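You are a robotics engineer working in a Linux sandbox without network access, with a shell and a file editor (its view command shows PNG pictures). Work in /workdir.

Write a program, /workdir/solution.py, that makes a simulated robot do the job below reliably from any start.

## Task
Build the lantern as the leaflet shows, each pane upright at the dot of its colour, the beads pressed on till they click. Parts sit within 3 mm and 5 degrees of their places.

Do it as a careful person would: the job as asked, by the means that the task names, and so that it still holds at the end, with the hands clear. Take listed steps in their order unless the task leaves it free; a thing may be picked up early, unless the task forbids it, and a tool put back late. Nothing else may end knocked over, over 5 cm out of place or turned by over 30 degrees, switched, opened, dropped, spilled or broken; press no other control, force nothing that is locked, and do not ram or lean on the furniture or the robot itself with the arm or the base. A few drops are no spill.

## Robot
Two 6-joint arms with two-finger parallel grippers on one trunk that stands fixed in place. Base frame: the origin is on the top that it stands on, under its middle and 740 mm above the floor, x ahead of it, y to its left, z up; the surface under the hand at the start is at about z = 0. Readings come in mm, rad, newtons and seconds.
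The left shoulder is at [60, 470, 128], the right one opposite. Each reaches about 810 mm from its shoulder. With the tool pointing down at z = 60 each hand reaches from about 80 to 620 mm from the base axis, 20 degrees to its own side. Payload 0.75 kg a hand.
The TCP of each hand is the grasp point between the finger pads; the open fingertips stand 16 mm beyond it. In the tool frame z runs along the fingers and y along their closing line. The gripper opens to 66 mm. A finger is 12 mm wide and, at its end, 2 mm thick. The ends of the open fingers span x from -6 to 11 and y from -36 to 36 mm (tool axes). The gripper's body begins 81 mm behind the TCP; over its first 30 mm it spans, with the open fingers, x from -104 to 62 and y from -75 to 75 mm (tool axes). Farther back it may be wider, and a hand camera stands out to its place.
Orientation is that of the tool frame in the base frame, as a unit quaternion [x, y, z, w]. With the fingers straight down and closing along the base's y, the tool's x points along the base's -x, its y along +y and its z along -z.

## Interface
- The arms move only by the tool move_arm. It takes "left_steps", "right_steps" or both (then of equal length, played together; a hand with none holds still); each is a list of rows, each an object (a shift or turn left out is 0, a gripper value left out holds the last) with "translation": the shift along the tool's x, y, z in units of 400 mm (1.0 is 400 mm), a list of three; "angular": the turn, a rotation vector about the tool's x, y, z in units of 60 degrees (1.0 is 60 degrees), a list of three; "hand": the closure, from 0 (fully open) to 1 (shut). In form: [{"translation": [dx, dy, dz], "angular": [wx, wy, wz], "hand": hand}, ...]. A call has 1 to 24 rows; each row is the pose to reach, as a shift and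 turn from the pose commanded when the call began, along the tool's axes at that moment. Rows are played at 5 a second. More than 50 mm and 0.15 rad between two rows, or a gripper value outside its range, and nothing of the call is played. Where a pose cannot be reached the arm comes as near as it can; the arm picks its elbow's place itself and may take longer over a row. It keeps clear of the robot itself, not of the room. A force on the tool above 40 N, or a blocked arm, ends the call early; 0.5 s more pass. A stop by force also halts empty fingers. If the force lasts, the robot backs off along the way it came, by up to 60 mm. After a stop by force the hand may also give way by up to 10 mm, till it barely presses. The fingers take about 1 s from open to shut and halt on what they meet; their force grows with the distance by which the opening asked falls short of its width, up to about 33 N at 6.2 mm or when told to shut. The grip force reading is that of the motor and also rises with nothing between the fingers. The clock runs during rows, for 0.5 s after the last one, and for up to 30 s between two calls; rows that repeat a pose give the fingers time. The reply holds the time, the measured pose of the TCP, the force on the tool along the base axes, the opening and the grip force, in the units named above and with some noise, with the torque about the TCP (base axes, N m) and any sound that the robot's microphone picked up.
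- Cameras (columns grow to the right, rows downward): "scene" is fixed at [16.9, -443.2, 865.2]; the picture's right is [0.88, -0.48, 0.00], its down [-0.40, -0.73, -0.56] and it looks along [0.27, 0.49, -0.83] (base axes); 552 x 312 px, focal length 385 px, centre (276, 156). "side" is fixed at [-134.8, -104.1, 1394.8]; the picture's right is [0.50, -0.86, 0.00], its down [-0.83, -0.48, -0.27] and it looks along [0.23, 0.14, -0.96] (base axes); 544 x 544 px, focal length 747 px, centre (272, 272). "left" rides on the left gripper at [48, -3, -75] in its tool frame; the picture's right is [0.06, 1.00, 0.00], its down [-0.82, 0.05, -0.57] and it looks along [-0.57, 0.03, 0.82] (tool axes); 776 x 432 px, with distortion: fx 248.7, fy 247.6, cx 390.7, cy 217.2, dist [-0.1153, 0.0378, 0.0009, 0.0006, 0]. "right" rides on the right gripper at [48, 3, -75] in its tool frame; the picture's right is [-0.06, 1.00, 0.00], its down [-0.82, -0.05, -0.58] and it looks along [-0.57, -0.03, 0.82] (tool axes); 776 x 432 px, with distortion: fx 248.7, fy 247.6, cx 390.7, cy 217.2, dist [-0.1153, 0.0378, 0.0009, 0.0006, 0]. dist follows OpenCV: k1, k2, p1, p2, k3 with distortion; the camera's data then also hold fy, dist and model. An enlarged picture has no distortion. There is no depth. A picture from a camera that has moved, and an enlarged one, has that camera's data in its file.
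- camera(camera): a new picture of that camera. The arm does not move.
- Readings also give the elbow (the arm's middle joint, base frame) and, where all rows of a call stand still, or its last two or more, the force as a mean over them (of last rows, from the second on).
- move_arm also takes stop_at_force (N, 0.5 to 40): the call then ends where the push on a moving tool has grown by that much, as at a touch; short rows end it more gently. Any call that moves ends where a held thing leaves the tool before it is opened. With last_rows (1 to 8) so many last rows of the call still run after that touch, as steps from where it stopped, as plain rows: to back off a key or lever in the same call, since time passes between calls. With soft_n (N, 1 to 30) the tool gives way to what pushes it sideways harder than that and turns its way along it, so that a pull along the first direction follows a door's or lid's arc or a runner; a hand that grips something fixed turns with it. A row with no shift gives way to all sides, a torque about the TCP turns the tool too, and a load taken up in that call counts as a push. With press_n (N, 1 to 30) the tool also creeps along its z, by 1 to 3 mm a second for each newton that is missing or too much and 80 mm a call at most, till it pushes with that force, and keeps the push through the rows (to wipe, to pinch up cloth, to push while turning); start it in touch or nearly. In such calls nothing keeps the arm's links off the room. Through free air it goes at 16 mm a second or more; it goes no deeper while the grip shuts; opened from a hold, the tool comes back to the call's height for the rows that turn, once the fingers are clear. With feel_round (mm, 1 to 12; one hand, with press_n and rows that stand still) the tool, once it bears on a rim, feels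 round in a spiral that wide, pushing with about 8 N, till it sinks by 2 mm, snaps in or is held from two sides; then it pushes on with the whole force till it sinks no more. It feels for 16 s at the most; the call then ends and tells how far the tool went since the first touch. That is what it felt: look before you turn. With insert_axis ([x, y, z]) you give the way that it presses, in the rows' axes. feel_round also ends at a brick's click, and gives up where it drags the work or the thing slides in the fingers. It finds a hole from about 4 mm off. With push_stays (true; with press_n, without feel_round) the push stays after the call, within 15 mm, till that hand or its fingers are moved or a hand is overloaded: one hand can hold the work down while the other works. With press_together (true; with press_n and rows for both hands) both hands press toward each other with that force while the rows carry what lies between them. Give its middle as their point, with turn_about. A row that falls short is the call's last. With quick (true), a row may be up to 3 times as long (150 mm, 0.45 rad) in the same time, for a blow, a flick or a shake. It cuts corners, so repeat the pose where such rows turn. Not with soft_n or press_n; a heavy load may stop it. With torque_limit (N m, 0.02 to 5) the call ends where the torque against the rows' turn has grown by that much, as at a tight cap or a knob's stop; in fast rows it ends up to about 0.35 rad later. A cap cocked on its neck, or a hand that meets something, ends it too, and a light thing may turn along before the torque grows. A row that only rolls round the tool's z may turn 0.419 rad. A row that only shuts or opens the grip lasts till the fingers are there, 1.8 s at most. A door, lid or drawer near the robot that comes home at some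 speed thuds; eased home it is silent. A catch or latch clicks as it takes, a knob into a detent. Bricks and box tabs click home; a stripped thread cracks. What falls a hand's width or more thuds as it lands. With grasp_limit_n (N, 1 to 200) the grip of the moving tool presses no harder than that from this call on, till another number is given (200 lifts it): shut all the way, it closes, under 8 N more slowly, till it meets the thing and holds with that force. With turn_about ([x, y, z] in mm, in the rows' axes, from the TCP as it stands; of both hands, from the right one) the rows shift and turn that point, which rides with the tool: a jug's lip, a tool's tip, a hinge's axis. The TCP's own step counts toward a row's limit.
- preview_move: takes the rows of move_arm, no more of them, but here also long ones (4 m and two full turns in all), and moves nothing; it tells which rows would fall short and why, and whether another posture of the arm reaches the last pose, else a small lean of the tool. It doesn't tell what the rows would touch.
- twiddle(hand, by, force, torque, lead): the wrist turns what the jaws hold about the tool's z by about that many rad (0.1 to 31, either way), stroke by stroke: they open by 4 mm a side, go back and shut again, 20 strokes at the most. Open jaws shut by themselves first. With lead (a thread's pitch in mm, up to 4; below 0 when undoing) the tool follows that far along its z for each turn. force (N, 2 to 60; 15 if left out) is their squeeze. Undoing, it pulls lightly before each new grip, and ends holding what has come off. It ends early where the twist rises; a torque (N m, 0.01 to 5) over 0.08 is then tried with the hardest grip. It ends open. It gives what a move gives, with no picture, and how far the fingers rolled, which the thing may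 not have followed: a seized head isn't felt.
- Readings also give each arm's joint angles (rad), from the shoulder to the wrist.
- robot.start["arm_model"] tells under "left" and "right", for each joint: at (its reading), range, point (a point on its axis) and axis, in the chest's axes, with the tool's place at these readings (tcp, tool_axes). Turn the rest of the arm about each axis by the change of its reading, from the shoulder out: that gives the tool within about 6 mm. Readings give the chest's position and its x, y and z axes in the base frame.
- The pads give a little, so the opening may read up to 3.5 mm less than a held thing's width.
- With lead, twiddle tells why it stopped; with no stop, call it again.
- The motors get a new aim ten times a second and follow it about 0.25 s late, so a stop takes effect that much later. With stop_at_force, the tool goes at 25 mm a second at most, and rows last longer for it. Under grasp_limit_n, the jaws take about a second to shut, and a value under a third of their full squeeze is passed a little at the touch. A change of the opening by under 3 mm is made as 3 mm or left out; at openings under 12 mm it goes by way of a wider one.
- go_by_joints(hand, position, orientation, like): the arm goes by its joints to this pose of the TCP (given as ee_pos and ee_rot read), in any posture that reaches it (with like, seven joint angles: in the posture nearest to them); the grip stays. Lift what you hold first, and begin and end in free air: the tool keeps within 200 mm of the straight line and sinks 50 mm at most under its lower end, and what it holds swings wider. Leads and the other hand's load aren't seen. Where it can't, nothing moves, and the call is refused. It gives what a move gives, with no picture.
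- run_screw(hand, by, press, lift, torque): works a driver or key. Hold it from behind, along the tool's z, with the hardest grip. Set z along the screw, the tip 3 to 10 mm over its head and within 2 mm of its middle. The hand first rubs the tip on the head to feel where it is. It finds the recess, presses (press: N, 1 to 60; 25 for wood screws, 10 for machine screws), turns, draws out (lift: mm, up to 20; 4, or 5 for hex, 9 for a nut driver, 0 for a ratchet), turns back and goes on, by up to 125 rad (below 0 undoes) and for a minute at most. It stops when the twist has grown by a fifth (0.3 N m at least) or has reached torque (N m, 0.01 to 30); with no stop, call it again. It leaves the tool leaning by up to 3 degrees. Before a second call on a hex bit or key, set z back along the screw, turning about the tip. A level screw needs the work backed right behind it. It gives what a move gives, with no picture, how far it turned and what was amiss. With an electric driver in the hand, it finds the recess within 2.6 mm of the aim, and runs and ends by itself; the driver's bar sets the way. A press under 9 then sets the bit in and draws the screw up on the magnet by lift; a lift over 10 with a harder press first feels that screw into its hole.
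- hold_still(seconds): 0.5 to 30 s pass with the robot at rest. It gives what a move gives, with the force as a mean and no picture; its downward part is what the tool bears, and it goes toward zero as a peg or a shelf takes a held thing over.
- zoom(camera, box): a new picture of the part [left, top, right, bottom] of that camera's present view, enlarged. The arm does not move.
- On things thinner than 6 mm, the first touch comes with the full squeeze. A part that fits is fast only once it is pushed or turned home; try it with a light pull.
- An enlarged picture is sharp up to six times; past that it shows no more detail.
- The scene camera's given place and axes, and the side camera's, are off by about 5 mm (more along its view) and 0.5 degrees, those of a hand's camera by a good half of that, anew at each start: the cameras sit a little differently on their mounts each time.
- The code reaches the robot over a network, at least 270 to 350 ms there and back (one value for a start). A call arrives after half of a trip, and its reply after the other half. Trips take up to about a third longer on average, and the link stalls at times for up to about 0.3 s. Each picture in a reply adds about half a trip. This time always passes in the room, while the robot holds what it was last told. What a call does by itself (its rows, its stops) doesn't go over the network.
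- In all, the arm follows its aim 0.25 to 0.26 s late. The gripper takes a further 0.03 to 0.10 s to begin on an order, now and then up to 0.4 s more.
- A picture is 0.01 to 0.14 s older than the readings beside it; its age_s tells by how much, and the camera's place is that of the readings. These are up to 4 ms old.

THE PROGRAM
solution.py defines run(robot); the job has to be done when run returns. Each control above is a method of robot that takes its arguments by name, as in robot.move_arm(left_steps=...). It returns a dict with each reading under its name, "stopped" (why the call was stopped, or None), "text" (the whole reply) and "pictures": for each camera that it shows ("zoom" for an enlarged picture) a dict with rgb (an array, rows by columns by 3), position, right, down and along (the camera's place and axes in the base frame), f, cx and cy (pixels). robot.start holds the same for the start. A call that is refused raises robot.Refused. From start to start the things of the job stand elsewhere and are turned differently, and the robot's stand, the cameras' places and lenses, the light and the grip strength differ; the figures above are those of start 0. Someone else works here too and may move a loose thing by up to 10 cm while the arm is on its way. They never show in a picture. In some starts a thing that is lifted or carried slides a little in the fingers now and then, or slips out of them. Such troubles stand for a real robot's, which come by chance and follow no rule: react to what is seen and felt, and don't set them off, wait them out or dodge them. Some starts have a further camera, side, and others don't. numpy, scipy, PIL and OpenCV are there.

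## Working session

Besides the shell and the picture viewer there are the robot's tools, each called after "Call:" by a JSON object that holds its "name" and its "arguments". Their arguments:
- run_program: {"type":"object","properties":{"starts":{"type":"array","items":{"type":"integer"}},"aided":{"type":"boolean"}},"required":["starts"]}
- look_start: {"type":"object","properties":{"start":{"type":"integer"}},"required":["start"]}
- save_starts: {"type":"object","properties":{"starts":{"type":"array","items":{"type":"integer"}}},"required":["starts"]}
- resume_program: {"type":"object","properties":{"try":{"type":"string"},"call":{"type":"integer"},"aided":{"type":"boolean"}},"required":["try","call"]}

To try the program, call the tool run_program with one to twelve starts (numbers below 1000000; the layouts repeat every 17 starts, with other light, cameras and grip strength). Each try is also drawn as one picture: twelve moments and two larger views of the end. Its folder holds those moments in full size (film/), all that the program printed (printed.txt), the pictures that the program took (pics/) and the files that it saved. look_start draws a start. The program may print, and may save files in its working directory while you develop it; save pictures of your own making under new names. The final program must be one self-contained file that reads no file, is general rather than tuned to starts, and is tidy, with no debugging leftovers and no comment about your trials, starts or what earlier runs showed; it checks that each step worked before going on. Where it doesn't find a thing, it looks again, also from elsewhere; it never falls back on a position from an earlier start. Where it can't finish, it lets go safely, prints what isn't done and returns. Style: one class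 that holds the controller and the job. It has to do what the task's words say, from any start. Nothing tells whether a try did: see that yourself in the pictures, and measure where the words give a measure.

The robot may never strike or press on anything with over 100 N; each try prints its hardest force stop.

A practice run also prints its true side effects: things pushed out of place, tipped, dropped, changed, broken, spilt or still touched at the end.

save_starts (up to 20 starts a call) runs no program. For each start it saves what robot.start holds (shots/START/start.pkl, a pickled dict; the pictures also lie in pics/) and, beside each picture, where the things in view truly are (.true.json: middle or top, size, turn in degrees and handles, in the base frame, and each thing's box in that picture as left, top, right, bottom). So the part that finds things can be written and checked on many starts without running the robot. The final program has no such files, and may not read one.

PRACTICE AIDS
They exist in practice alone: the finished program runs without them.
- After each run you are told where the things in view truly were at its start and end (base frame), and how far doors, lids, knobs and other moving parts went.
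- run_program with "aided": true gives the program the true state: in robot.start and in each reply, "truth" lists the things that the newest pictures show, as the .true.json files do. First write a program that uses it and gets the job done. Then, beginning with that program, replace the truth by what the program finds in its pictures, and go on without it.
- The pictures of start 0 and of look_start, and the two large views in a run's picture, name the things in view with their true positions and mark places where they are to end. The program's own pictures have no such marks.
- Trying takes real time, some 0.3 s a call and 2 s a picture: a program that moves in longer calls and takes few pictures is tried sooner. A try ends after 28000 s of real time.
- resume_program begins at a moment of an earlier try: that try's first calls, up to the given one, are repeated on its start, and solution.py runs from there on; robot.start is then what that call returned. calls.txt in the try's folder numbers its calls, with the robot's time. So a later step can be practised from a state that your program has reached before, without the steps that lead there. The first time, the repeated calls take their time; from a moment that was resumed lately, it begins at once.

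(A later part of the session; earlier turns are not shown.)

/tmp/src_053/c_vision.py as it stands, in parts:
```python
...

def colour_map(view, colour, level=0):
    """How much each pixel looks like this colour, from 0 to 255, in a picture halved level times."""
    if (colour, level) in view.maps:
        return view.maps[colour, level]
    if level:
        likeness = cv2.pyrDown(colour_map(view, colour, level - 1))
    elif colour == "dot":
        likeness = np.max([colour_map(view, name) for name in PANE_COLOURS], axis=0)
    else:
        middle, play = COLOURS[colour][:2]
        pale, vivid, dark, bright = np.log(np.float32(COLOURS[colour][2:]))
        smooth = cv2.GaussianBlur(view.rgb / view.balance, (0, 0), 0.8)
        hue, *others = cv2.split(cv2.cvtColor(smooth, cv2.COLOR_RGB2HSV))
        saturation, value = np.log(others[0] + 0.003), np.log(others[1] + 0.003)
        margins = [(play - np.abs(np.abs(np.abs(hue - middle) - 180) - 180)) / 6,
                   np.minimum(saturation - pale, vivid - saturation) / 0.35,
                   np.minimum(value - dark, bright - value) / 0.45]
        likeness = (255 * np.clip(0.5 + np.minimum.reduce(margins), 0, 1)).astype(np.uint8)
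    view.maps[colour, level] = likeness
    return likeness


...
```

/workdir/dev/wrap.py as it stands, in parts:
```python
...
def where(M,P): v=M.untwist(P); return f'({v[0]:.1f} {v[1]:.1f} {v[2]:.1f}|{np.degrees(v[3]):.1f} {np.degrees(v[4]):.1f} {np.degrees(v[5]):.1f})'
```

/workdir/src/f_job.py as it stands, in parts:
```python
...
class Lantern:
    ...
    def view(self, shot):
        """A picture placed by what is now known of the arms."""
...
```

```bash
cd /workdir; sed -n 420,800p src/f_job.py
```

```text
            close.append(self.snap(hand, points + (0.1 + far[best] / 1200) * (points - points.mean(axis=0))))
            if count % 4 == 0:
                shots.append(self.snap(hand))
        self.park(hand)
        return close

    def sight_base(self, shot, play):
        """A picture's view, moved within a play till it shows the base where that stands; or None."""
        view, scene = self.view(shot), [self.base]
        view.robot = []
        for scale in (1, np.array([1, 1, 1, 0.3, 0.3, 0.5])):
            seek([view], loose(view, play * scale), scene, things=scene)
        return view if refine([view], [loose(view, play_of(12, 6))], scene, scene)[id(self.base)][0] > 0.55 else None

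    def adopt(self, errors):
        for hand in HANDS:
            self.drives[hand].goal = self.drives[hand].goal + errors[hand][:6] - self.arms[hand].offsets
            self.arms[hand] = corrected_arm(self.nominal[hand], errors[hand])

    def calibrate(self, close):
        """Finds out from close pictures of the base how it and the arms truly stand, and the colours
        of its dots. Returns whether that worked."""
        for play, limit in ((play_of(8, 3.2), 30), (play_of(4, 1), 1.5), (play_of(2, 0.5), 1.5)):
            pairs = [(shot, view) for shot in close if (view := self.sight_base(shot, play))]
            if min(sum(shot.camera == hand for shot, _ in pairs) for hand in HANDS) < 4:
                self.adopt(dict.fromkeys(HANDS, 0 * ERROR_PLAY))
                return False
            dots = apply(self.base.local, circle(DOT_OUT, DECK, count=4))
            sightings = [(shot.camera, shot.angles[shot.camera], inv(view.pose) @ self.base.local)
                         for shot, view in pairs]
            errors, self.base.local, misses = solve_errors(self.nominal, sightings, self.base.local)
            self.adopt(errors)
            strays = [id(shot) for (shot, _), miss in zip(pairs, misses) if miss > limit]
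            close = [shot for shot in close if id(shot) not in strays]
        colours = np.array([sum(sample(colour_map(view, colour), project(view, dots)[None])[0] for _, view in pairs)
                            for colour in PANE_COLOURS])
        sides = max(itertools.permutations(range(4)), key=lambda order: colours[range(4), order].sum())
        self.dots = dict(zip(PANE_COLOURS, sides))
        return True

    def try_out(self, kind, pose, views):
        """A thing fitted to the views from a rough pose, with how much it looks like its kind."""
        thing = new_thing(kind, SHAPES[kind](), pose)
        play = FLAT * play_of(4 + thing.shape.boxes[0, 1, 0] / 20, 8 if thing.shape.symmetry < 24 else 0)
        gain, shares = fit(views, loose(thing, play), self.scene + [thing], (1, 0.5))
        share, points = shares[id(thing)]
        thing.likeness = gain * share * points / (points + 40)
        return thing

    def find(self, kind, count, views, known):
        """Adds to the scene what looks like this kind of thing, till that many clearly do."""
        found = []
        for pose in itertools.islice(likely_places(views, SHAPES[kind](), known, self.scene), 2 * count + 3):
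            starts = [pose @ turn(Z, angle * DEG) for angle in ((0, 30, 60) if kind == "post" else (0,))]
            thing = max((self.try_out(kind, start, views) for start in starts), key=lambda t: t.likeness)
            apart = min(np.linalg.norm((pose_of(t) - thing.local)[:2, 3]) for t in self.scene if t.parent not in HANDS)
            if thing.likeness > 0.08 and apart > 17:
                thing.likeness *= 0.3 ** sum(np.linalg.norm(dud - thing.local[:2, 3]) < 25 for dud in self.duds)
                self.scene.append(thing)
                found.append(thing)
            if sum(t.likeness > 0.22 for t in found) >= count:
                break
        return found

    def find_fallen(self, views, known):
        """Adds the posts that clearly lie on their sides, each with that end as its top which is
        easier to take. Returns how many there are."""
        grips = grip_poses("post")[0]
        for count, pose in enumerate(likely_places(views, fallen_post_shape(), known, self.scene)):
            post = self.try_out("post", pose @ LYING, views)
            if post.likeness < 0.36:
                return count
            ends = [post.local, post.local @ shift(z=90) @ turn(X, np.pi)]
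            costs = [min(self.table_costs(hand, post, end, grips).min() for hand in HANDS) for end in ends]
            post.rest, post.local = LYING, ends[np.argmin(costs)]
            self.scene.append(post)

    def find_panes(self, block, colours, views):
        """Adds the panes of these colours that stand in the block."""
        fits = {}
        for colour, slot in itertools.product(colours, SLOTS):
            pane = new_thing("pane", pane_shape(colour), shift(slot, 0, 6) @ turn(Z, QUARTER), block)
            pane.colour, pane.likeness = colour, seek(views, loose(pane, PANE_PLAY), [block, pane])
            fits[colour, slot] = pane
        choices = [[fits[pair] for pair in zip(colours, slots)]
                   for slots in itertools.permutations(SLOTS, len(colours))]
        best = max(choices, key=lambda panes: sum(pane.likeness for pane in panes))
        self.scene += [pane for pane in best if pane.likeness > 0.12]

    def take_stock(self, views):
        """Finds what stands on the table. Returns whether all parts are there."""
        self.scene = [t for t in self.scene if rides_on(t, self.base) or t.parent in HANDS]
        taken, known = [t.colour or t.kind for t in self.scene], {}
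        for kind, count in STOCK.items():
            count -= taken.count(kind)
            if count > 0 and kind == "post":
                count -= self.find_fallen(views, known)
            if count > 0:
                found = self.find(kind, count, views, known)
                if kind == "block" and found:
                    colours = [colour for colour in PANE_COLOURS if colour not in taken]
                    self.find_panes(max(found, key=lambda t: t.likeness), colours, views)
        names = [t.colour or t.kind for t in self.scene]
        return all(names.count(name) >= STOCK.get(name, 1) for name in PANE_COLOURS + ("roof", "post", "light", "bead"))

    def follow_base(self, views):
        """Finds the base again, with what is on it, wherever it has got to."""
        base, built = self.base, [t for t in self.scene if rides_on(t, self.base)]
        signs = [(weight / (2 if t.kind == "post" else 1), colour, apply(inv(base.local) @ pose_of(t), points))
                 for t in built for weight, colour, points in t.shape.signs if weight > 0 or t.kind in ("base", "roof")]
        places = likely_places(views, SimpleNamespace(signs=signs, symmetry=4, boxes=base.shape.boxes), {}, [])
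        before, found = base.local, []
        for base.local in [before] + list(itertools.islice(places, 3)):
            found.append((fit(views, loose(base, FLAT * play_of(8, 6)), built, (1, 0.35))[0], base.local))
        poses = max(found, key=lambda pair: pair[0])[1] @ turn(Z, np.arange(4) * QUARTER)
        dots = circle(DOT_OUT, DECK, count=4)
        merits = [0.1 * np.trace(inv(before) @ pose)
                  + sum(sample(colour_map(view, colour), project(view, apply(pose, dots[[side]]))[None]).item() / 255
                        for view in views for colour, side in self.dots.items()) for pose in poses]
        base.local = poses[np.argmax(merits)]

    def look_round(self, wide):
        """Pictures of the whole table."""
        for hand in HANDS:
            self.park(hand)
        return [self.snap("scene")] + [shot for hand in HANDS for shot in self.look_over(hand, wide)]

    def settle_views(self, shots):
        """The views of some pictures. The fixed camera's is the first, and is set right by the base."""
        views = [self.view(shot) for shot in shots]
        seek(views[:1], loose(views[0], play_of(6, 0.5)), self.scene, things=[self.base])
        return views

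    def look_again(self):
        """Finds everything anew, from other places each time, till no part is missing."""
        shots = []
        for wide in (30, 70, 110):
            shots = self.look_round(wide) + shots[1:7]
            self.follow_base([self.view(shot) for shot in shots[1:]])
            if self.take_stock(self.settle_views(shots)):
                return

    def survey(self):
        """Gets to know the arms and the table."""
        for hand in HANDS:
            self.play(hand, np.linspace(self.angles(hand), self.angles(hand) + (0, 0.3, 0, 0, 0, 0), 8))
        for wide in (0, 60, 120):
            shots = self.look_round(wide)
            self.base = self.find_base(shots)
            self.scene = [self.base]
            if self.calibrate([shot for hand in HANDS for shot in self.look_at_base(hand, shots)]):
                break
        else:
            raise RuntimeError("the base wasn't seen well enough")
        if not self.take_stock(self.settle_views(shots)):
            self.look_again()
        self.floor = 0.0
        self.table = np.float32([pose_of(t)[:2, 3] for t in self.scene if t.likeness > 0.22]
                                + [arm.root[:2, 3] for arm in self.arms.values()])

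    # ------------------------------------------------------------ choosing grips

    def hold_costs(self, hand, thing, pose, grips, rise, gap, wanted=True):
        """What it costs a hand to hold a thing at a pose, for each way round and each grip. It is
        infinite where the hand can't move in along its fingers or carry the thing up by rise. A
        single grip is one that is made already, and needs less to spare."""
        tools = pose @ ways_round(thing.kind)[:, None] @ grips
        angles = arm_angles(self.arms[hand], np.stack([tools, tools @ shift(z=-BACK), shift(z=rise) @ tools]))
        spare, margin = comfort(self.arms[hand], angles).min(axis=0), 1.0 if len(grips) > 1 else 0.1
        smooth = np.abs(angles - angles[0]).max(axis=(0, 3)) < 1
        fine = self.allowed(hand, angles, 0.04 * margin).all(axis=0) & smooth & wanted
        costs = np.full(fine.shape, np.inf)
        if fine.any():
            obstacles = self.obstacles(hand, thing, other_arm=False)
            room = np.min([self.clearance(hand, stage[fine], gap, obstacles) for stage in angles[:2]], axis=0)
            strain = 0.12 / np.maximum(spare[fine], 0.04) + np.abs(angles[0, fine, 3]) / 4
            costs[fine] = np.where(room > 2 * margin, (7 / np.maximum(room, 3)) ** 2 + strain, np.inf)
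        return costs

    def seat_costs(self, hand, thing, seat, grips, wanted=True):
        """The costs of holding a thing at its seat, and of the other hand being too near to watch."""
        pose = shift(z=LOOSE[thing.kind] * (0.5 if len(grips) > 1 else 1)) @ self.base.local @ seat
        cramped = np.linalg.norm((self.base.local - self.arms[OTHER[hand]].root)[:2, 3]) < 330
        gap = GRIPS[thing.hold].width + RELEASE
        return 14 * cramped + self.hold_costs(hand, thing, pose, grips, HOVER - pose[2, 3], gap, wanted)

    def rise(self, thing):
        """How far a thing must go straight up to come free."""
        return HOVER - thing.local[2, 3] if thing.parent is self.base else LIFT

    def table_costs(self, hand, thing, pose, grips, wanted=True):
        return self.hold_costs(hand, thing, pose, grips, self.rise(thing), GRIPS[thing.hold].opening, wanted)

    def free_spots(self, thing):
        """Poses on the table with room for a thing, those that suit both arms best first."""
        spots = np.array(list(itertools.product(range(60, 460, 20), range(-300, 301, 20))), float)
        spots = spots[[cv2.pointPolygonTest(cv2.convexHull(self.table), spot, False) >= 0 for spot in spots]]
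        cloud = self.obstacles(HANDS[0], thing, other_arm=False)[0][0].data
        radius = np.linalg.norm(apply(thing.rest, thing.shape.cloud)[:, :2], axis=1).max()
        room = cKDTree(cloud[cloud[:, 2] < 150, :2]).query(spots)[0] - radius
        angles = range(0, 360, 60) if thing.rest[Z, Z] < 0.5 else (0, 25, -25) if thing.shape.symmetry < 24 else (0,)
        far = np.max([np.linalg.norm(spots - arm.root[:2, 3], axis=1) for arm in self.arms.values()], axis=0)
        merits = np.where(room > 14, np.minimum(room, 70) - far / 2.5, -np.inf)
        while np.isfinite(merits.max()):
            spot = spots[merits.argmax()]
            merits[np.linalg.norm(spots - spot, axis=1) < 45] = -np.inf
            yield from shift(*spot) @ turn(Z, np.array(angles) * DEG) @ thing.rest

    def relays(self, hand, thing, grips, costs, ends):
        """Ways to go on by setting a thing down, for either hand to take it anew."""
        new_grips = grip_poses(thing.hold)[0]
        for spot in itertools.islice(self.free_spots(thing), 24):
            put = costs + self.table_costs(hand, thing, spot, grips, np.isfinite(costs)).min(axis=0)
            if np.isfinite(put.min()):
                on = min((self.table_costs(taker, thing, spot, new_grips, np.isfinite(end)) + end).min()
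                         for taker, end in ends.items())
                if np.isfinite(on):
                    yield SimpleNamespace(cost=put.min() + on + 6, grip=put.argmin(), spot=spot, taking=None)

    def handovers(self, hand, thing, grips, costs, ends):
        """Ways to go on by passing a pane to the other hand in the air, to and fro if need be."""
        taker, gap, spots, takings = OTHER[hand], GRIPS["pane"].opening, passing_spots(), pane_takings()
        self.eases = self.eases or {h: np.array([passing_ease(self.arms[h], t) for t in takings]) for h in HANDS}
        meet = {h: (self.eases[h][:len(takings) // 2] > 0.1) @ (self.eases[OTHER[h]] > 0.1).T for h in HANDS}
        later = {h: np.where(meet[h], 10 + usual_passing_costs(), np.inf) for h in HANDS}
        for _ in range(4):
            ends = {h: np.minimum(ends[h], (later[h] + np.tile(ends[OTHER[h]], 2)).min(axis=1)) for h in HANDS}
        if len(grips) == 1:
            passes, eases = passing_costs(grips), [passing_ease(self.arms[hand], grips[0])]
        else:
            passes, eases = later[hand] - 10, self.eases[hand]
        sums = costs[:, None] + passes + np.tile(ends[taker], 2)
        for pair in np.argsort(sums, axis=None)[:np.isfinite(sums).sum()]:
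            give, take = np.unravel_index(pair, sums.shape)
            ease = np.minimum(eases[give], self.eases[taker][take])
            for i in np.argsort(-ease)[:min(6, np.sum(ease > 0.04))]:
                angles = {h: grip_angles(self.arms[h], spots[i], grip)
                          for h, grip in ((hand, grips[give]), (taker, takings[take]))}
                room = min(self.clearance(h, a, gap, self.obstacles(h, thing, other_arm=False)).min()
                           for h, a in angles.items())
                if room > ROOM and all(self.allowed(h, a, 0).all() for h, a in angles.items()):
                    cost = sums[give, take] + 0.3 / ease[i]
                    yield SimpleNamespace(cost=cost, grip=give, spot=spots[i], taking=takings[take])
                    break

    def way_on(self, hand, thing, grips, costs, seat):
        """Which of these grips, at these costs so far, gets a thing to its seat best. The answer
        holds the spot where the thing changes grip on its way, if it must."""
        direct = costs + self.seat_costs(hand, thing, seat, grips, np.isfinite(costs)).min(axis=0)
        ways = [SimpleNamespace(cost=direct.min() + 30 * (thing.misses > 1), grip=direct.argmin(), spot=None)]
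        if ways[0].cost > 12 and np.isfinite(costs.min()):
            new_grips, extras = grip_poses(thing.hold)
            ends = {taker: extras + self.seat_costs(taker, thing, seat, new_grips).min(axis=0) for taker in HANDS}
            changes = self.handovers if thing.kind == "pane" else self.relays
            ways += itertools.islice(changes(hand, thing, grips, costs, ends), 4)
        return min(ways, key=lambda way: way.cost)

    def choose(self, things, seat):
        """The thing, the hand and the grip to begin with."""
        grips, extras = grip_poses(things[0].hold)
        ends = {hand: self.seat_costs(hand, things[0], seat, grips).min(axis=0) for hand in HANDS}
        starts = [(thing, hand, extras + self.table_costs(hand, thing, pose_of(thing), grips))
                  for thing in things for hand in HANDS]
        starts.sort(key=lambda start: min((start[2] + ends[start[1]]).min(), start[2].min() + 12))
        for thing, hand, costs in starts:
            way = self.way_on(hand, thing, grips, costs.min(axis=0), seat)
            if np.isfinite(way.cost):
                return thing, hand, ways_round(thing.kind)[costs[:, way.grip].argmin()] @ grips[way.grip]
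        if things[0].hold == "light":
            things[0].hold = "flame"
            return self.choose(things[:1], seat)
        raise RuntimeError(f"no hand can bring a {things[0].kind} to its place")

    def steps(self):
        """What goes where on the base, in the leaflet's order."""
        rods = np.array(CORNERS) * PITCH
        steps = [("light", None, shift(z=DECK))] + [("post", None, shift(*rod, DECK)) for rod in rods]
        steps += [("pane", colour, turn(Z, self.dots[colour] * QUARTER) @ shift(PITCH, 0, DECK) @ turn(Z, QUARTER))
                  for colour in PANE_COLOURS]
        steps += [("roof", None, shift(z=POST_TOP))] + [("bead", None, shift(*rod, ROOF_TOP)) for rod in rods]
        return [SimpleNamespace(kind=kind, colour=colour, seat=seat, thing=None, hand=None)
                for kind, colour, seat in steps]

    # ------------------------------------------------------------ taking and setting down

    def go_to(self, hand, pose, gap=None):
        self.travel(hand, arm_angles(self.arms[hand], pose), gap)

    def holds(self, hand, thing):
        return 0.4 * GRIPS[thing.hold].width < self.gap(hand) < GRIPS[thing.hold].width + 3

    def close_on(self, hand, thing, grip):
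        """Moves in along the fingers and shuts them on a thing."""
        pose = pose_of(thing, self.tools())
        there = self.settle(hand, pose @ grip @ shift(z=-28), 2.5, 4) and self.settle(hand, pose @ grip, 1.2, 6)
        if not (there and self.shut_on(hand, thing)):
            self.set_gap(hand, GRIPS[thing.hold].opening)
            self.slide(hand, self.tool(hand) @ shift(z=-BACK))
            raise RuntimeError(f"the fingers missed the {thing.kind}")
        thing.parent, thing.local, thing.misses = hand, inv(self.tool(hand)) @ pose, 0
        thing.local[1, 3] = 0.0
        thing.gripped = thing.local

    def take(self, hand, thing, grip):
        """Picks a thing up from the table, the block or the base."""
        self.park(OTHER[hand])
        self.go_to(hand, pose_of(thing) @ grip @ shift(z=-BACK), GRIPS[thing.hold].opening)
        stand, rise = thing.parent or thing, self.rise(thing)
        views = [self.look(hand, np.vstack([corners(stand), corners(thing)]) + self.rng.normal(0, 8, (16, 3)))]
        if stand is self.base:
            found = self.measure(thing, views, (1, 5))
        else:
            stand.local = shift(z=-corners(stand)[:, 2].min()) @ stand.local
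            found = self.locate(stand, views, np.array([3, 3, 0.6, 0, 0, 5 * DEG * (stand.shape.symmetry < 24)]))
            found |= stand is not thing and self.locate(thing, views, PANE_PLAY * (1, 0.3, 0, 0, 1, 0))
        if not found:
            self.duds.append(pose_of(thing)[:2, 3])
            raise RuntimeError(f"the {thing.kind} isn't where it was")
        self.close_on(hand, thing, grip)
        self.slide(hand, shift(z=rise) @ self.tool(hand))

    def let_go(self, hand, parent):
        """Opens the fingers a little and draws them back. The load then rides on parent."""
        thing, tool = self.load(hand), self.tool(hand)
        thing.local = (inv(pose_of(parent)) if parent else np.eye(4)) @ tool @ thing.local
        thing.parent = parent
        self.set_gap(hand, GRIPS[thing.hold].width + RELEASE)
        self.slide(hand, tool @ shift(z=-BACK))

    def watch(self, hand, thing, points, along=None):
        """Views of a thing and of these points: from a hand's own camera, and from the other hand's
        in two directions. That one then stays, looking across the first one's line of sight, and
        along a line if one is given."""
        watcher, outer = OTHER[hand], corners(thing, self.tools())
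        shown = np.vstack([points, outer] + [outer + part * (outer.mean(axis=0) - outer) for part in (0.35, 0.65)])
        elevations = (8, 16, 24) if thing.kind == "bead" else (20, 30, 42)
        angles, sights, share = self.viewpoints(watcher, shown, elevations, (260, 340, 430, 520), range(-60, 61, 30))
        if len(angles) < 40 or thing.misses > 2:
            angles, sights, share = self.viewpoints(watcher, shown, (*elevations, 54), (200, 260, 340, 460),
                                                    range(-160, 180, 40))
        far = np.linalg.norm(tool_pose(self.arms[watcher], angles)[:, :3, 3] - shown.mean(axis=0), axis=1)
        merits, level = 3 * share - far / 1500 + self.rng.uniform(0, 0.4 * thing.misses, len(far)), unit(sights[:, :2])
        crossing = 1.2 * np.abs(level[:, None, 0] * level[:, 1] - level[:, None, 1] * level[:, 0])
        crossing -= sights @ sights.T > np.cos(12 * DEG)
        own = unit(outer.mean(axis=0) - (self.tool(hand) @ self.arms[hand].camera)[:3, 3])
        extras = 2 * np.minimum(np.linalg.norm(np.cross(sights, own), axis=1), 0.7)
        if along is None:
            extras += 0.7 * (merits + crossing).max(axis=1, initial=0)
        else:
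            extras += 1.5 * np.minimum(np.abs(level @ along[:2]), 0.93)
        first = self.go_best(watcher, angles, merits + crossing[self.best_free(watcher, angles, merits + extras)])
        views = [self.look(watcher, shown)]
        self.go_best(watcher, angles, merits + extras + crossing[first])
        return views + [self.look(watcher, shown), self.look(hand, shown)]

    def fit_part(self, thing, views, doubt):
        """Fits a part, the hand that holds it and the base to some views. The more doubt, the farther
        the part may be from where it was put or gripped. Changes nothing, but returns the share of
        the part's outline that was found, the poses of all things and what the arm's angles are off."""
        hand, scene, before = thing.parent, self.scene, [t.local for t in self.scene]
        views = [SimpleNamespace(**{**vars(view), "tools": dict(view.tools)}) for view in views]
        own = [view for view in views if view.camera == hand]
        base, part, wrists = loose(self.base, FLAT * play_of(2, 1.5)), loose(thing, play_of(2, 1.5) * doubt), []
        eyes = [loose(view, VIEW_PLAY) for view in views if view.camera != hand]
        if own:
            arm = self.arms[hand]
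            angles = arm_angles(arm, own[0].tools[hand])
            usual, now = tool_pose(arm, np.array([angles + arm.usual - arm.offsets, angles])) @ shift(z=-WRIST)
            wrists = [loose(hand, play_of(2.3, 0.75), inv(usual) @ now)]
            play = np.r_[2.5, 1, 2.5, np.array([1.5, 3, 1.5]) * DEG * (0.3 if thing.kind == "bead" else 1)]
            part = loose(thing, play * np.minimum(doubt, (5, 1.5, 5, 2.5, 5, 2.5)), thing.local @ inv(thing.gripped))
        for width in SEARCHES[doubt]:
            seek(views, base, scene, width)
            for eye in eyes:
                seek([eye.subject], eye, scene, width, [self.base])
            for wrist in wrists:
                seek(own, part, scene, width / doubt)
                seek(views, wrist, scene, width, [self.base, thing])
            seek(views, part, scene, width / doubt)
        posts = [loose(t, np.eye(6)[5] * 2 * DEG, shift(*-t.local[:3, 3]) @ t.local)
                 for t in scene if t.seated and t.kind == "post" and t is not thing]
```

```bash
cd /workdir; sed -n 800,1151p src/f_job.py
```

```text
                 for t in scene if t.seated and t.kind == "post" and t is not thing]
        shares = refine(views, [part, base] + eyes + wrists + posts, scene, firm=0.25)
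        built = np.array([shares[id(t)] for t in scene if rides_on(t, self.base)])
        found = SimpleNamespace(share=shares[id(thing)][0] * (built[:, 0] @ built[:, 1] > 0.4 * built[:, 1].sum()),
                                count=shares[id(thing)][1], poses=[t.local for t in scene], doubt=doubt,
                                off=arm_angles(arm, own[0].tools[hand]) - angles if own else None)
        for other, local in zip(scene, before):
            other.local = local
        return found

    def measure(self, thing, views, doubts):
        """Finds a part and the base in some views, with growing doubt till the part is seen well.
        What a wider fit hides of the part counts as not found. Returns whether they were found."""
        best, least, count = None, LEAST[thing.kind], 1
        for doubt in doubts:
            found = self.fit_part(thing, views, doubt)
            count = max(found.count, 0.9 * count)
            found.share *= found.count / count
            if found.share > (best.share + 0.12 if best else least):
                best = found
            if best and best.share > least + (0.2 if doubt >= 1 else 0.4):
                break
        if not best:
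            return False
        for other, local in zip(self.scene, best.poses):
            other.local = local
        if best.off is not None:
            self.correct(thing.parent, best.off)
            thing.gripped = thing.local if best.doubt >= 1 else thing.gripped
        return True

    def marks(self):
        """Points that show where the base is."""
        return apply(self.base.local, np.vstack([oblong(PITCH, PITCH, ROD_TIP), oblong(50, 50, DECK)]))

    def mouth(self, seat, thing):
        """Points round the place where a part enters its seat."""
        return apply(self.base.local @ seat, oblong(*thing.shape.boxes[0, 1, :2], ENTRY[thing.kind] + 2))

    def line_up(self, hand, seat):
        """Brings a hand's load over its seat and measures both. Returns the seat, turned as suits."""
        thing = self.load(hand)
        grip = inv(thing.local)
        seat = seat @ ways_round(thing.kind)[self.seat_costs(hand, thing, seat, grip[None])[:, 0].argmin()]
        hover = shift(z=HOVER - seat[2, 3]) @ self.base.local @ seat @ grip
        if not span(arm_angles(self.arms[hand], hover), self.angles(hand)) < 30:
            self.park(OTHER[hand])
            self.go_to(hand, hover)
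        along = (self.base.local @ seat)[:3, 0] if thing.kind == "pane" else None
        views = self.watch(hand, thing, np.vstack([self.marks()] + 2 * [self.mouth(seat, thing)]), along)
        if not self.measure(thing, views, (1, 5)):
            raise RuntimeError(f"the {thing.kind} or the base isn't where it should be")
        return seat

    def steer(self, thing, seat):
        """Where on the base a held part is steered to. A pane follows its posts, which may have turned on
        their rods. The light, held by its flame, is tipped a little to keep the gripper off the rods."""
        if thing.hold == "flame":
            return seat @ twist(np.r_[0, 0, 0, 5 * DEG * np.cross(thing.local[Z, :3], (0, 0, 1))])
        if thing.kind != "pane":
            return seat
        posts, offsets = [t.local for t in self.scene if t.seated and t.kind == "post"], []
        for side in (-1, 1):
            post = min(posts, key=lambda pose: np.linalg.norm(pose[:3, 3] - apply(seat, (side * PITCH, 0, 0))))
            offsets.append(-side * 9.7 * np.clip(post[1, 0], -0.07, 0.07))
        return seat @ shift(y=np.mean(offsets)) @ turn(Z, (offsets[1] - offsets[0]) / 65)

    def over(self, hand, seat, height):
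        """The tool's pose that puts its load so high above a seat."""
        thing = self.load(hand)
        return shift(z=height) @ self.base.local @ self.steer(thing, seat) @ inv(thing.local)

    def look_close(self, hand, seat):
        """Measures a hand's load and its seat anew, from where the cameras are. Returns whether it could."""
        thing = self.load(hand)
        shown = np.vstack(self.mouth(seat, thing) + skin([box(16, 16, -25, 30)], 99)[:, None])
        whole = np.vstack([corners(self.base), corners(thing, self.tools())])
        views = [self.look(OTHER[hand], shown), self.look(hand, whole)]
        return self.measure(thing, views, (0.25, 1, 5))

    def poise(self, hand, seat, height):
        """Lowers a load to a height above its seat till it stands true there. Each time it first
        swings a little aside, so that the joints come the same way and miss by the same. Returns
        whether nothing stopped it."""
        thing, pose = self.load(hand), self.over(hand, seat, height)
        marks = apply(thing.local, oblong(*thing.shape.boxes[0, 1, :2] / 2, 0))
        path = arm_angles(self.arms[hand], shift(z=np.array([6, 7, 7, 6, 4, 2, 0, 0])) @ pose)
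        path[1:3] += (0.005, 0, 0, 0.005, 0, 0.008)
        for count in range(6):
            if not self.play(hand, path):
                return False
            miss = np.linalg.norm(apply(self.tool(hand) - pose, marks) * (1, 1, 0.4), axis=1).max()
            self.note(hand, seat, f"poise {miss:.1f}")
            if miss < 0.6 + 0.12 * count:
                break
            self.make_up(hand, pose, 0.8 if miss > 2.5 else 0.35)
        return True

    def sink(self, hand, pose, foot, end, most, stride):
        """Lowers the tool by strides to a height above a pose, or till something snaps. Where it
        sticks, it pushes straight down at its point foot, harder each time, with so many N at most.
        Returns the height that it got to."""
        arm, drive, snaps, force = self.arms[hand], self.drives[hand], self.snaps, 0
        height = self.tool(hand)[2, 3] - pose[2, 3]
        while height > end + 1.2 and force <= most and self.snaps == snaps:
            aim = height - 1.5 if force else max(height - stride, end - 1.5)
            drive.goal = arm_angles(arm, shift(z=height) @ pose)
            push = force * push_lead(arm, drive.goal, foot)
            going = self.slide(hand, shift(z=aim) @ pose, min(stride / 3, 2.5), push)
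            before, height = height, self.tool(hand)[2, 3] - pose[2, 3]
            self.note(hand, pose, f"sink {aim:.1f} {force}", foot)
            if not going:
                return height
            if abs(height - aim) < 2.5:
                self.make_up(hand, shift(z=height) @ pose, 0.3)
            force = 0 if height < before - min(stride / 2 + force / 10, 3) else force + 5
        drive.goal = arm_angles(arm, shift(z=height) @ pose)
        self.play(hand, [drive.goal] * 2)
        self.note(hand, pose, "eased", foot)
        return height

    def lower(self, hand, seat, end, most, stride=4):
        return self.sink(hand, self.over(hand, seat, 0), self.load(hand).local[:3, 3], end, most, stride)

    def touch(self, hand, seat):
        """Lowers a load a little way into its seat, or onto the rim. Returns the height that it got to."""
        kind = self.load(hand).kind
        if not self.poise(hand, seat, ENTRY[kind] + 2.5):
            return np.inf
        return self.lower(hand, seat, 2.5 if kind == "light" else ENTRY[kind] - 6.5, TOUCH[kind])

    def tip_in(self, hand, seat):
        """Sets the light on its ring tipped, with its low edge well inside, draws that edge against the
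        ring and rights the light there. Returns the height that it got to."""
        thing = self.load(hand)
        axis, grips = unit(thing.local[Y, :3] * (1, 1, 0)), inv(thing.local)[None]
        tip = min((twist(np.r_[0, 0, 0, angle * DEG * axis]) for angle in (7, -7)),
                  key=lambda tip: self.seat_costs(hand, thing, seat @ tip, grips)[0, 0])
        downhill, tip = unit(tip[:2, Z]), tip @ inv(self.steer(thing, np.eye(4)))
        height, against = self.touch(hand, seat @ shift(*-1.5 * downhill) @ tip), seat @ shift(*2 * downhill)
        if height < 7 and all(self.slide(hand, self.over(hand, pose, 1), 2) for pose in (against @ tip, against)):
            self.note(hand, seat, f"tipped {downhill}")
            return self.lower(hand, against, -1, 0)
        return max(height, 7)

    def enter(self, hand, seat):
        """Gets a load started into its seat, by light touches along a spiral from its middle. Returns
        whether it is."""
        thing, snaps, phase = self.load(hand), self.snaps, self.rng.uniform(0, 2 * np.pi)
        entry = ENTRY[thing.kind]
        inside = entry - {"light": 1.6, "bead": 4.6}.get(thing.kind, 3.5)
        self.slide(hand, self.over(hand, seat, entry + 10), 4)
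        for count in range(7):
            aim = seat @ shift(*apply(turn(Z, phase + 2.4 * count), (0.27 * count, 0, 0)))
            if not self.look_close(hand, seat):
                return False
            height = self.tip_in(hand, aim) if thing.kind == "light" else self.touch(hand, aim)
            if self.snaps > snaps or height == np.inf:
                return self.snaps > snaps
            if height < inside:
                if not self.look_close(hand, seat):
                    return self.snaps > snaps
                x, y, z = apply(self.tool(hand) - self.over(hand, seat, 0), thing.local[:3, 3])
                if z < inside + 0.5 and np.hypot(x, y) < 4:
                    return True
            self.slide(hand, self.over(hand, aim, entry + 8), 3)
        return False

    def push_home(self, hand, seat):
        """Gets a load into its seat from above. Returns whether it may be let go."""
        thing, snaps = self.load(hand), self.snaps
        cost = self.seat_costs(hand, thing, self.steer(thing, seat), inv(thing.local)[None])[0, 0]
        if not (np.isfinite(cost) and self.enter(hand, seat)):
            return False
        if thing.kind == "bead":
            if self.snaps == snaps:
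                self.lower(hand, seat, -5.5, 30)
            return True
        height = self.lower(hand, seat, 1.0, 15, 12)
        return height < LOOSE[thing.kind] and self.lower(hand, seat, min(height, 2) - 2, 0) < LOOSE[thing.kind]

    def insert(self, hand, step):
        """Puts a hand's load into its seat and lets go, or else lifts it out again."""
        thing, seat = self.load(hand), self.line_up(hand, step.seat)
        step.snaps, top = self.snaps, self.tool(hand)[2, 3]
        try:
            if self.push_home(hand, seat) or not self.holds(hand, thing):
                step.thing, step.hand, step.seat, thing.seated = thing, hand, seat, True
                self.let_go(hand, self.base)
        finally:
            if self.load(hand):
                thing.misses += 1
                self.slide(hand, shift(z=top - self.tool(hand)[2, 3]) @ self.tool(hand), 4)

    def press_top(self, hand, bead):
        """Presses a bead that sits on its rod with the shut fingers, which lean as when they held it."""
        pose, tips = pose_of(bead) @ inv(bead.gripped), np.array([(x, bead.gripped[1, 3], 16) for x in (-4, 5)])
        tip = tips[apply(pose, tips)[:, 2].argmin()]
        pose = shift(*apply(pose_of(bead), (0, 0, 18)) - apply(pose, tip)) @ pose
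        self.go_to(hand, shift(z=35) @ pose, 0)
        if self.settle(hand, shift(z=6) @ pose, 1.5, 4):
            self.sink(hand, pose, tip, -12, 35, 4)
        self.slide(hand, shift(z=35) @ pose)

    def inspect(self, step):
        """Finds a part that has been let go at its seat, from new places if need be."""
        thing = step.thing
        for attempt in range(3):
            if attempt == 2:
                self.look_again()
            thing.local, points = step.seat, self.marks()
            shown = np.vstack([points, corners(thing)])
            views = self.watch(step.hand, thing, points) if attempt else [self.look(hand, shown) for hand in HANDS]
            if self.measure(thing, views, (1, 5) if attempt else (1,)):
                return
        self.scene, step.thing = [t for t in self.scene if t is not thing], None
        raise RuntimeError(f"the {thing.kind} isn't seen at its place")

    def check(self, step):
        """Whether a part that has been let go sits right. A bead that hasn't snapped is pressed."""
        thing = step.thing
        for presses in range(4):
            self.inspect(step)
            middle = thing.shape.boxes[0].mean(axis=0)
            off, lean = apply(thing.local - step.seat, middle), np.linalg.norm(thing.local[:2, 2])
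            snapped = thing.kind == "bead" and self.snaps > step.snaps
            self.note(None, None, f"check {off} {lean / DEG:.1f} {snapped}")
            if not snapped and (np.hypot(*off[:2]) > 3 or off[2] > 3 + 3 * (thing.kind == "bead") or lean > 4 * DEG):
                step.thing, thing.seated = None, False
                return False
            if thing.kind != "bead" or (snapped and presses) or (off[2] < 0.8 and (snapped or presses > 1)):
                thing.local = shift(*step.seat[:3, 3]) if thing.kind == "post" else step.seat
                return True
            self.press_top(step.hand, thing)
        raise RuntimeError("a bead doesn't snap on")

    def set_down(self, hand, spot):
        """Stands a hand's load on the table."""
        thing = self.load(hand)
        grip = inv(thing.local)
        spot = spot @ ways_round(thing.kind)[self.table_costs(hand, thing, spot, grip[None])[:, 0].argmin()]
        self.park(OTHER[hand])
        self.go_to(hand, shift(z=LIFT) @ spot @ grip)
        self.slide(hand, shift(z=-2) @ spot @ grip, 4)
        self.let_go(hand, None)
        thing.local = shift(*(thing.local - spot)[:2, 3]) @ spot

    def hand_over(self, hand, spot, taking):
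        """Passes a hand's load to the other one."""
        thing, taker = self.load(hand), OTHER[hand]
        self.park(taker)
        self.go_to(hand, spot @ inv(thing.local))
        views = self.watch(hand, thing, np.zeros((0, 3)), spot[:3, Y])
        if not self.locate(thing, views, play_of(2.5, 2.5)):
            raise RuntimeError(f"the {thing.kind} isn't seen in the hand")
        self.go_to(taker, pose_of(thing, self.tools()) @ taking @ shift(z=-BACK), GRIPS[thing.hold].opening)
        self.locate(thing, [self.look(taker, corners(thing, self.tools()))], play_of(1, 0.5))
        self.close_on(taker, thing, taking)
        self.set_gap(hand, GRIPS[thing.hold].opening)
        self.slide(hand, self.tool(hand) @ shift(z=-BACK))

    def fetch(self, step):
        """Picks up a part for a step. Returns the hand that holds it."""
        alike = [t for t in self.scene if t.kind == step.kind and t.colour == step.colour]
        spare = sorted((t for t in alike if not t.seated), key=lambda t: -t.likeness)
        needed = STOCK.get(step.kind, 1) - sum(t.seated for t in alike)
        spare = [t for t in spare if t.parent is self.base] or spare[:needed]
        if not spare:
            raise RuntimeError(f"a {step.kind} is missing")
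        thing, hand, grip = self.choose(spare, step.seat)
        self.take(hand, thing, grip)
        return hand

    def advance(self, step):
        """Takes a part one stage nearer to its seat."""
        hand = next((hand for hand in HANDS if self.load(hand)), None) or self.fetch(step)
        thing = self.load(hand)
        if not self.holds(hand, thing):
            raise RuntimeError(f"the {thing.kind} has left the fingers")
        way = self.way_on(hand, thing, inv(thing.local)[None], np.zeros(1), step.seat)
        if not np.isfinite(way.cost):
            raise RuntimeError(f"the {thing.kind} can't be brought to its place as it is held")
        if way.spot is None:
            self.insert(hand, step)
        elif way.taking is None:
            self.set_down(hand, way.spot)
        else:
            self.hand_over(hand, way.spot, way.taking)

    def recover(self):
        """After trouble: forgets what has left the fingers, and looks where everything is."""
        for hand in HANDS:
            if self.load(hand):
                self.load(hand).misses += 1
                if not self.shut_on(hand, self.load(hand)):
                    self.scene = [t for t in self.scene if t.parent != hand]
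        self.look_again()

    def do(self, step):
        """Gets one part into its seat and makes sure of it."""
        troubles, lost = 0, False
        for _ in range(16):
            try:
                if lost:
                    self.recover()
                lost = False
                if step.thing is None:
                    self.advance(step)
                if step.thing is not None and self.check(step):
                    return
            except self.troubles as trouble:
                troubles, lost = troubles + 1, True
                if troubles > 6:
                    raise
                print(f"Looking again, as {trouble}.")
        raise RuntimeError(f"the {step.kind} doesn't go into its place")

    def clear(self, hand):
        """Sets down what a hand still holds, if need be as it hangs in the fingers, and takes the hand away."""
        thing = self.load(hand)
        if thing and self.holds(hand, thing):
            hanging = turn(Y, np.pi) @ thing.local
            hanging[2, 3] -= min(apply(hanging, thing.shape.cloud)[:, 2].min(), -19)
            spots = (spot for thing.rest in (thing.rest, hanging) for spot in self.free_spots(thing)
                     if np.isfinite(self.table_costs(hand, thing, spot, inv(thing.local)[None]).min()))
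            if (spot := next(spots, None)) is None:
                raise RuntimeError(f"there is no room to set the {thing.kind} down")
            self.set_down(hand, spot)
        self.park(hand)

    def build(self):
        """Does the whole job, or as much of it as can be done."""
        left = []
        try:
            self.survey()
            left = self.steps()
            while left:
                self.do(left[0])
                left.pop(0)
            print("The lantern is built.")
        except self.troubles as trouble:
            parts = [f"{step.colour} pane" if step.colour else step.kind for step in left] or ["all parts"]
            print(f"Stopped, as {trouble}. Not fitted: {', '.join(parts)}.")
        for hand in sorted(HANDS, key=lambda hand: self.load(hand) is None):
            try:
                self.clear(hand)
            except self.troubles as trouble:
                print(f"The {hand} hand stays where it is, as {trouble}.")


def run(robot):
    Lantern(robot).build()
```

```bash
cd /workdir; cat src/e_body.py | sed -n 1,110p; ls runs | tail -30; ls runs/054_start136; cat dev/replay.py | head -40
```

```text
from d_calib import *
#<<<

# ---------------------------------------------------------------- the robot's own body

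OPEN = 66.0
FINGER_CUTS = (16, 7, 0, -7, -14, -21, -28, -36, -46, -79)    # along the tool's z, between a finger's pieces
GRIPPER = np.array([box(22, 75, -100, -79), box(28, 28, -135, -100), box(38, 42, -215, -135),
                    box(38, 24, -145, -88, (-66, 0)), box(21, 9, -92, -66, (43, 0))])
UPPER_ARM = np.array([[(70, -45, -20), (330, 45, 75)]], float)
FOREARM = np.array([[(-25, -40, -28), (325, 40, 28)]], float)
MAST = np.array([box(50, 50, 0, 50), box(32, 32, 50, 105), box(130, 130, 640, 760, (-130, 0))]
                + [box(28, 18, z, z + 60, (22 - 0.32 * z, 0)) for z in range(100, 640, 60)])
FOOT = np.array([box(95, 95, 0, 20), box(66, 66, 20, 85), box(60, 55, 0, 70, (-140, 0))])
FRICTION = np.array([4.5, 10, 6.5, 2.5, 2.5, 4]) / 1000  # what the joints trail behind their aim
STIFFNESS = np.array([290, 290, 290, 95, 95, 95.0])     # N m for a rad
LEVERS = np.array([550, 550, 420, 200, 220, 110.0])     # mm that the hand may move for a rad of each joint


def finger_boxes(gap):
    """The fingers, which grow wider and thicker from their tips back."""
    boxes = []
    for front, back in itertools.pairwise(FINGER_CUTS):
        behind = 16 - (front + back) / 2
        wide, thick = np.clip(4.7 + 0.31 * behind, 6.5, 25), min(2 + 0.35 * behind, 22)
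        boxes += [box(wide, thick / 2, back, front, (0, side * (gap + thick) / 2)) for side in (-1, 1)]
    return np.array(boxes)


def gripper_boxes(gap):
    return np.vstack([finger_boxes(gap), GRIPPER])


@functools.cache
def link_points(gap):
    """Points over the upper arm, the forearm and the gripper, each in its own frame."""
    return skin(UPPER_ARM, 35), skin(FOREARM, 30), np.vstack([skin(finger_boxes(gap), 12), skin(GRIPPER, 16)])


def arm_solids(arm, angles, gap):
    """The links of an arm as pairs of a pose and boxes."""
    return list(zip(arm_frames(arm, angles), (UPPER_ARM, FOREARM, gripper_boxes(gap))))


def box_distance(points, boxes):
    """How far the nearest of some points is from some boxes, for each row of points."""
    points = points[..., None, :]
    beyond = np.maximum(np.maximum(boxes[:, 0] - points, points - boxes[:, 1]), 0)
    return np.linalg.norm(beyond, axis=-1).min(axis=(-1, -2))


def comfort(arm, angles):
    """How far, in rad, postures are from the joints' ends, a stretched elbow, a straight wrist and
    a wrist above the shoulder. It is below 0 for those that are out of reach or bring the gripper
    near its own arm or foot."""
    _, rise, bend, roll, pitch, _ = np.moveaxis(angles, -1, 0)
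    spare = np.min([np.minimum(angles - arm.low, arm.high - angles).min(axis=-1),
                    -0.25 - bend, pitch - 0.2, 2.0 - np.abs(roll), 1.5 - rise - bend / 2], axis=0)
    spare = np.nan_to_num(spare, nan=-1.0)
    fine = spare > 0
    upper, fore, tool = arm_frames(arm, angles[fine])
    corners = skin(np.vstack([GRIPPER[[0, 3]], [box(6, 36, 15, 16)]]), 999)
    apart = np.minimum(box_distance(apply(inv(upper) @ tool, corners), UPPER_ARM) - 20,
                       box_distance(apply(inv(fore) @ tool, corners), FOREARM))
    from_foot = box_distance(apply(inv(tool), np.array([(*arm.root[:2, 3], 20)])), gripper_boxes(OPEN))
    spare[fine] = np.minimum(spare[fine], np.minimum(apart - 15, from_foot - 130) / 100)
    return spare


def span(angles, others):
    """About how far the hand moves between postures."""
    return np.linalg.norm((angles - others) * LEVERS, axis=-1)


def between(start, end, step, lever=200):
    """The poses of a straight move, without the first one, in steps of under so many mm. A turn
    counts by what it moves the end of a lever."""
    move = untwist(inv(start) @ end)
    count = int(max(np.linalg.norm(move[:3]), lever * np.linalg.norm(move[3:])) / step) + 1
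    return start @ np.array([twist(move * part) for part in np.linspace(0, 1, count + 1)[1:]])


def sag(angles):
    """What the joints hang below their aim."""
    return (np.array([0, 11, 11, 0, 0, 0]) + np.array([0, 15, -3, 0, 0, 0]) * np.cos(angles[1])) / 1000


def push_lead(arm, angles, point):
    """How far the joints must be aimed ahead to push straight down with 1 N at a point of the tool."""
    heights = apply(tool_pose(arm, angles + 1e-3 * np.eye(7, 6)), point)[:, 2]
    return (heights[6] - heights[:6]) / STIFFNESS


# ---------------------------------------------------------------- grips

def grasp(places, ways, lean, width, opening, squeeze=200):
    """A way to hold a part: where along it the pads go and how far down the fingertips may reach, the
    number of ways round, the most that the tool leans, the width held, the opening to take it and the
    hardest squeeze in N."""
    return SimpleNamespace(**locals())


GRIPS = {
    "light": grasp([(0, 6)], ways=24, lean=70, width=38, opening=54, squeeze=20),
    "flame": grasp([(0, 15)], ways=24, lean=80, width=9, opening=26, squeeze=20),
    "post": grasp([(0, 60), (-4, 60), (4, 60)], ways=4, lean=70, width=24, opening=48),
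    "pane": grasp([(0, 67), (-16, 67), (16, 67), (-21, 42), (21, 42), (-21, 24), (21, 24)],
                  ways=2, lean=80, width=3, opening=24),
    "roof": grasp([(0, 11)], ways=4, lean=60, width=34, opening=60),
    "bead": grasp([(0, 4)], ways=24, lean=60, width=18, opening=36),
051_start118
051_start119
051_start120
052_start115
053_start121
053_start122
053_start123
053_start124
053_start125
053_start126
053_start127
053_start128
053_start129
053_start130
053_start131
053_start132
054_start133
054_start134
054_start135
054_start136
054_start137
054_start140
054_start142
054_start143
054_start144
054_start146
054_start149
054_start157
055_start136
055_start137
calls.txt
film
film.png
pics
printed.txt
solution.py
import sys,pickle,glob,time; sys.path[:0]=['/workdir/src','/workdir/dev','/workdir']
import f_job as M
from f_job import *
from mont import mont
from wrap import where
np.set_printoptions(precision=2,suppress=True,linewidth=200)
W=lambda P:where(M,P)
def state(path):
    L=Lantern.__new__(Lantern); L.eases={}; L.duds=[]; vars(L).update(pickle.load(open(sorted(glob.glob('/workdir/runs/'+path))[-1],'rb'))); return L
def bgr(v,k=120): return np.clip((v.rgb/v.balance if hasattr(v,'rgb') else v.image)*k,0,255).astype(np.uint8)[...,::-1].copy()
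def draw(v,things,scene=None,k=120):
    im=bgr(v,k)
    for t in things:
        l=outline(v,t,scene or things,300)
        for (x,y),o in zip(l.pixels,l.outer): cv2.circle(im,(int(x),int(y)),1 if o else 0,(0,255,0) if o else (255,0,255),-1)
    return im
import json,os
def pic(run,n):
    z=[int(l.split()[0]) for l in open(f'/workdir/runs/{run}/calls.txt') if l.strip().endswith('zoom')]
    n=sorted(int(f.split('_')[0]) for f in os.listdir(f'/workdir/runs/{run}/pics') if f.endswith('zoom.json'))[z.index(n)]
    p=json.load(open(f'/workdir/runs/{run}/pics/{n:03d}_zoom.json')); p['rgb']=cv2.imread(f'/workdir/runs/{run}/pics/{n:03d}_zoom.png')[...,::-1].copy(); return p
def shot(L,run,n,cam,angles=None):
    p=pic(run,n); a={h:arm_angles(L.nominal[h],L.reading(h)) for h in HANDS}; a.update(angles or {})
    a[cam]=arm_angles(L.nominal[cam],camera_pose(p)@inv(L.nominal[cam].camera))
    return SimpleNamespace(camera=cam,picture=p,gaps={h:L.gap(h) for h in HANDS},angles=a)
```

Call:
{"name": "save_starts", "arguments": {"starts": [121,122,123,124,125,126,127,128,129,130,131,132,133,134,135,140,142,143,144,146]}}

```text
shots/121: start.pkl, pics/000_scene.true.json, pics/000_right.true.json, pics/000_left.true.json, pics/000_side.true.json
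shots/122: start.pkl, pics/000_scene.true.json, pics/000_right.true.json, pics/000_left.true.json, pics/000_side.true.json
shots/123: start.pkl, pics/000_scene.true.json, pics/000_right.true.json, pics/000_left.true.json, pics/000_side.true.json
shots/124: start.pkl, pics/000_scene.true.json, pics/000_right.true.json, pics/000_left.true.json, pics/000_side.true.json
shots/125: start.pkl, pics/000_scene.true.json, pics/000_right.true.json, pics/000_left.true.json, pics/000_side.true.json
shots/126: start.pkl, pics/000_scene.true.json, pics/000_right.true.json, pics/000_left.true.json, pics/000_side.true.json
shots/127: start.pkl, pics/000_scene.true.json, pics/000_right.true.json, pics/000_left.true.json, pics/000_side.true.json
shots/128: start.pkl, pics/000_scene.true.json, pics/000_right.true.json, pics/000_left.true.json, pics/000_side.true.json
shots/129: start.pkl, pics/000_scene.true.json, pics/000_right.true.json, pics/000_left.true.json, pics/000_side.true.json
shots/130: start.pkl, pics/000_scene.true.json, pics/000_right.true.json, pics/000_left.true.json, pics/000_side.true.json
shots/131: start.pkl, pics/000_scene.true.json, pics/000_right.true.json, pics/000_left.true.json, pics/000_side.true.json
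shots/132: start.pkl, pics/000_scene.true.json, pics/000_right.true.json, pics/000_left.true.json, pics/000_side.true.json
shots/133: start.pkl, pics/000_scene.true.json, pics/000_right.true.json, pics/000_left.true.json, pics/000_side.true.json
shots/134: start.pkl, pics/000_scene.true.json, pics/000_right.true.json, pics/000_left.true.json, pics/000_side.true.json
shots/135: start.pkl, pics/000_scene.true.json, pics/000_right.true.json, pics/000_left.true.json, pics/000_side.true.json
shots/140: start.pkl, pics/000_scene.true.json, pics/000_right.true.json, pics/000_left.true.json, pics/000_side.true.json
shots/142: start.pkl, pics/000_scene.true.json, pics/000_right.true.json, pics/000_left.true.json, pics/000_side.true.json
shots/143: start.pkl, pics/000_scene.true.json, pics/000_right.true.json, pics/000_left.true.json, pics/000_side.true.json
shots/144: start.pkl, pics/000_scene.true.json, pics/000_right.true.json, pics/000_left.true.json, pics/000_side.true.json
shots/146: start.pkl, pics/000_scene.true.json, pics/000_right.true.json, pics/000_left.true.json, pics/000_side.true.json
```

```bash
cd /workdir; python3 - <<'E'
import re
p='src/c_vision.py'; s=open(p).read()
old='''        smooth = cv2.GaussianBlur(view.rgb / view.balance, (0, 0), 0.8)
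'''
new='''        smooth = cv2.GaussianBlur(unclipped(view, middle, min(np.exp((pale + vivid) / 2), 0.7)), (0, 0), 0.8)
'''
assert old in s
s=s.replace(old,new)
old='''def colour_map(view, colour, level=0):'''
new='''def unclipped(view, hue, saturation):
    """A picture relative to the table's colour. Where it is overexposed, it is taken to be a little
    brighter still if that brings it nearer to this hue and saturation."""
    rgb, rows = view.rgb / view.balance, np.any(view.rgb > 250, axis=2)
    tint = cv2.cvtColor(np.float32([[(hue, saturation, 1)]]), cv2.COLOR_HSV2RGB)[0]
    raised = np.minimum(tint * np.max(rgb[rows] / tint, axis=1, keepdims=True), 1.16 * rgb[rows])
    rgb[rows] = np.where(view.rgb[rows] > 250, raised, rgb[rows])
    return rgb


def colour_map(view, colour, level=0):'''
s=s.replace(old,new)
open(p,'w').write(s)
E
cd dev; OMP_NUM_THREADS=1 python3 recal.py 055_start137 /tmp/r137.png
```

```text
(369.6 -44.7 0.0|0.0 0.0 77.1) {'left': array([198., 188., 180.], dtype=float32), 'right': array([129., 123., 118.], dtype=float32), 'scene': array([118., 112., 107.], dtype=float32)}
```

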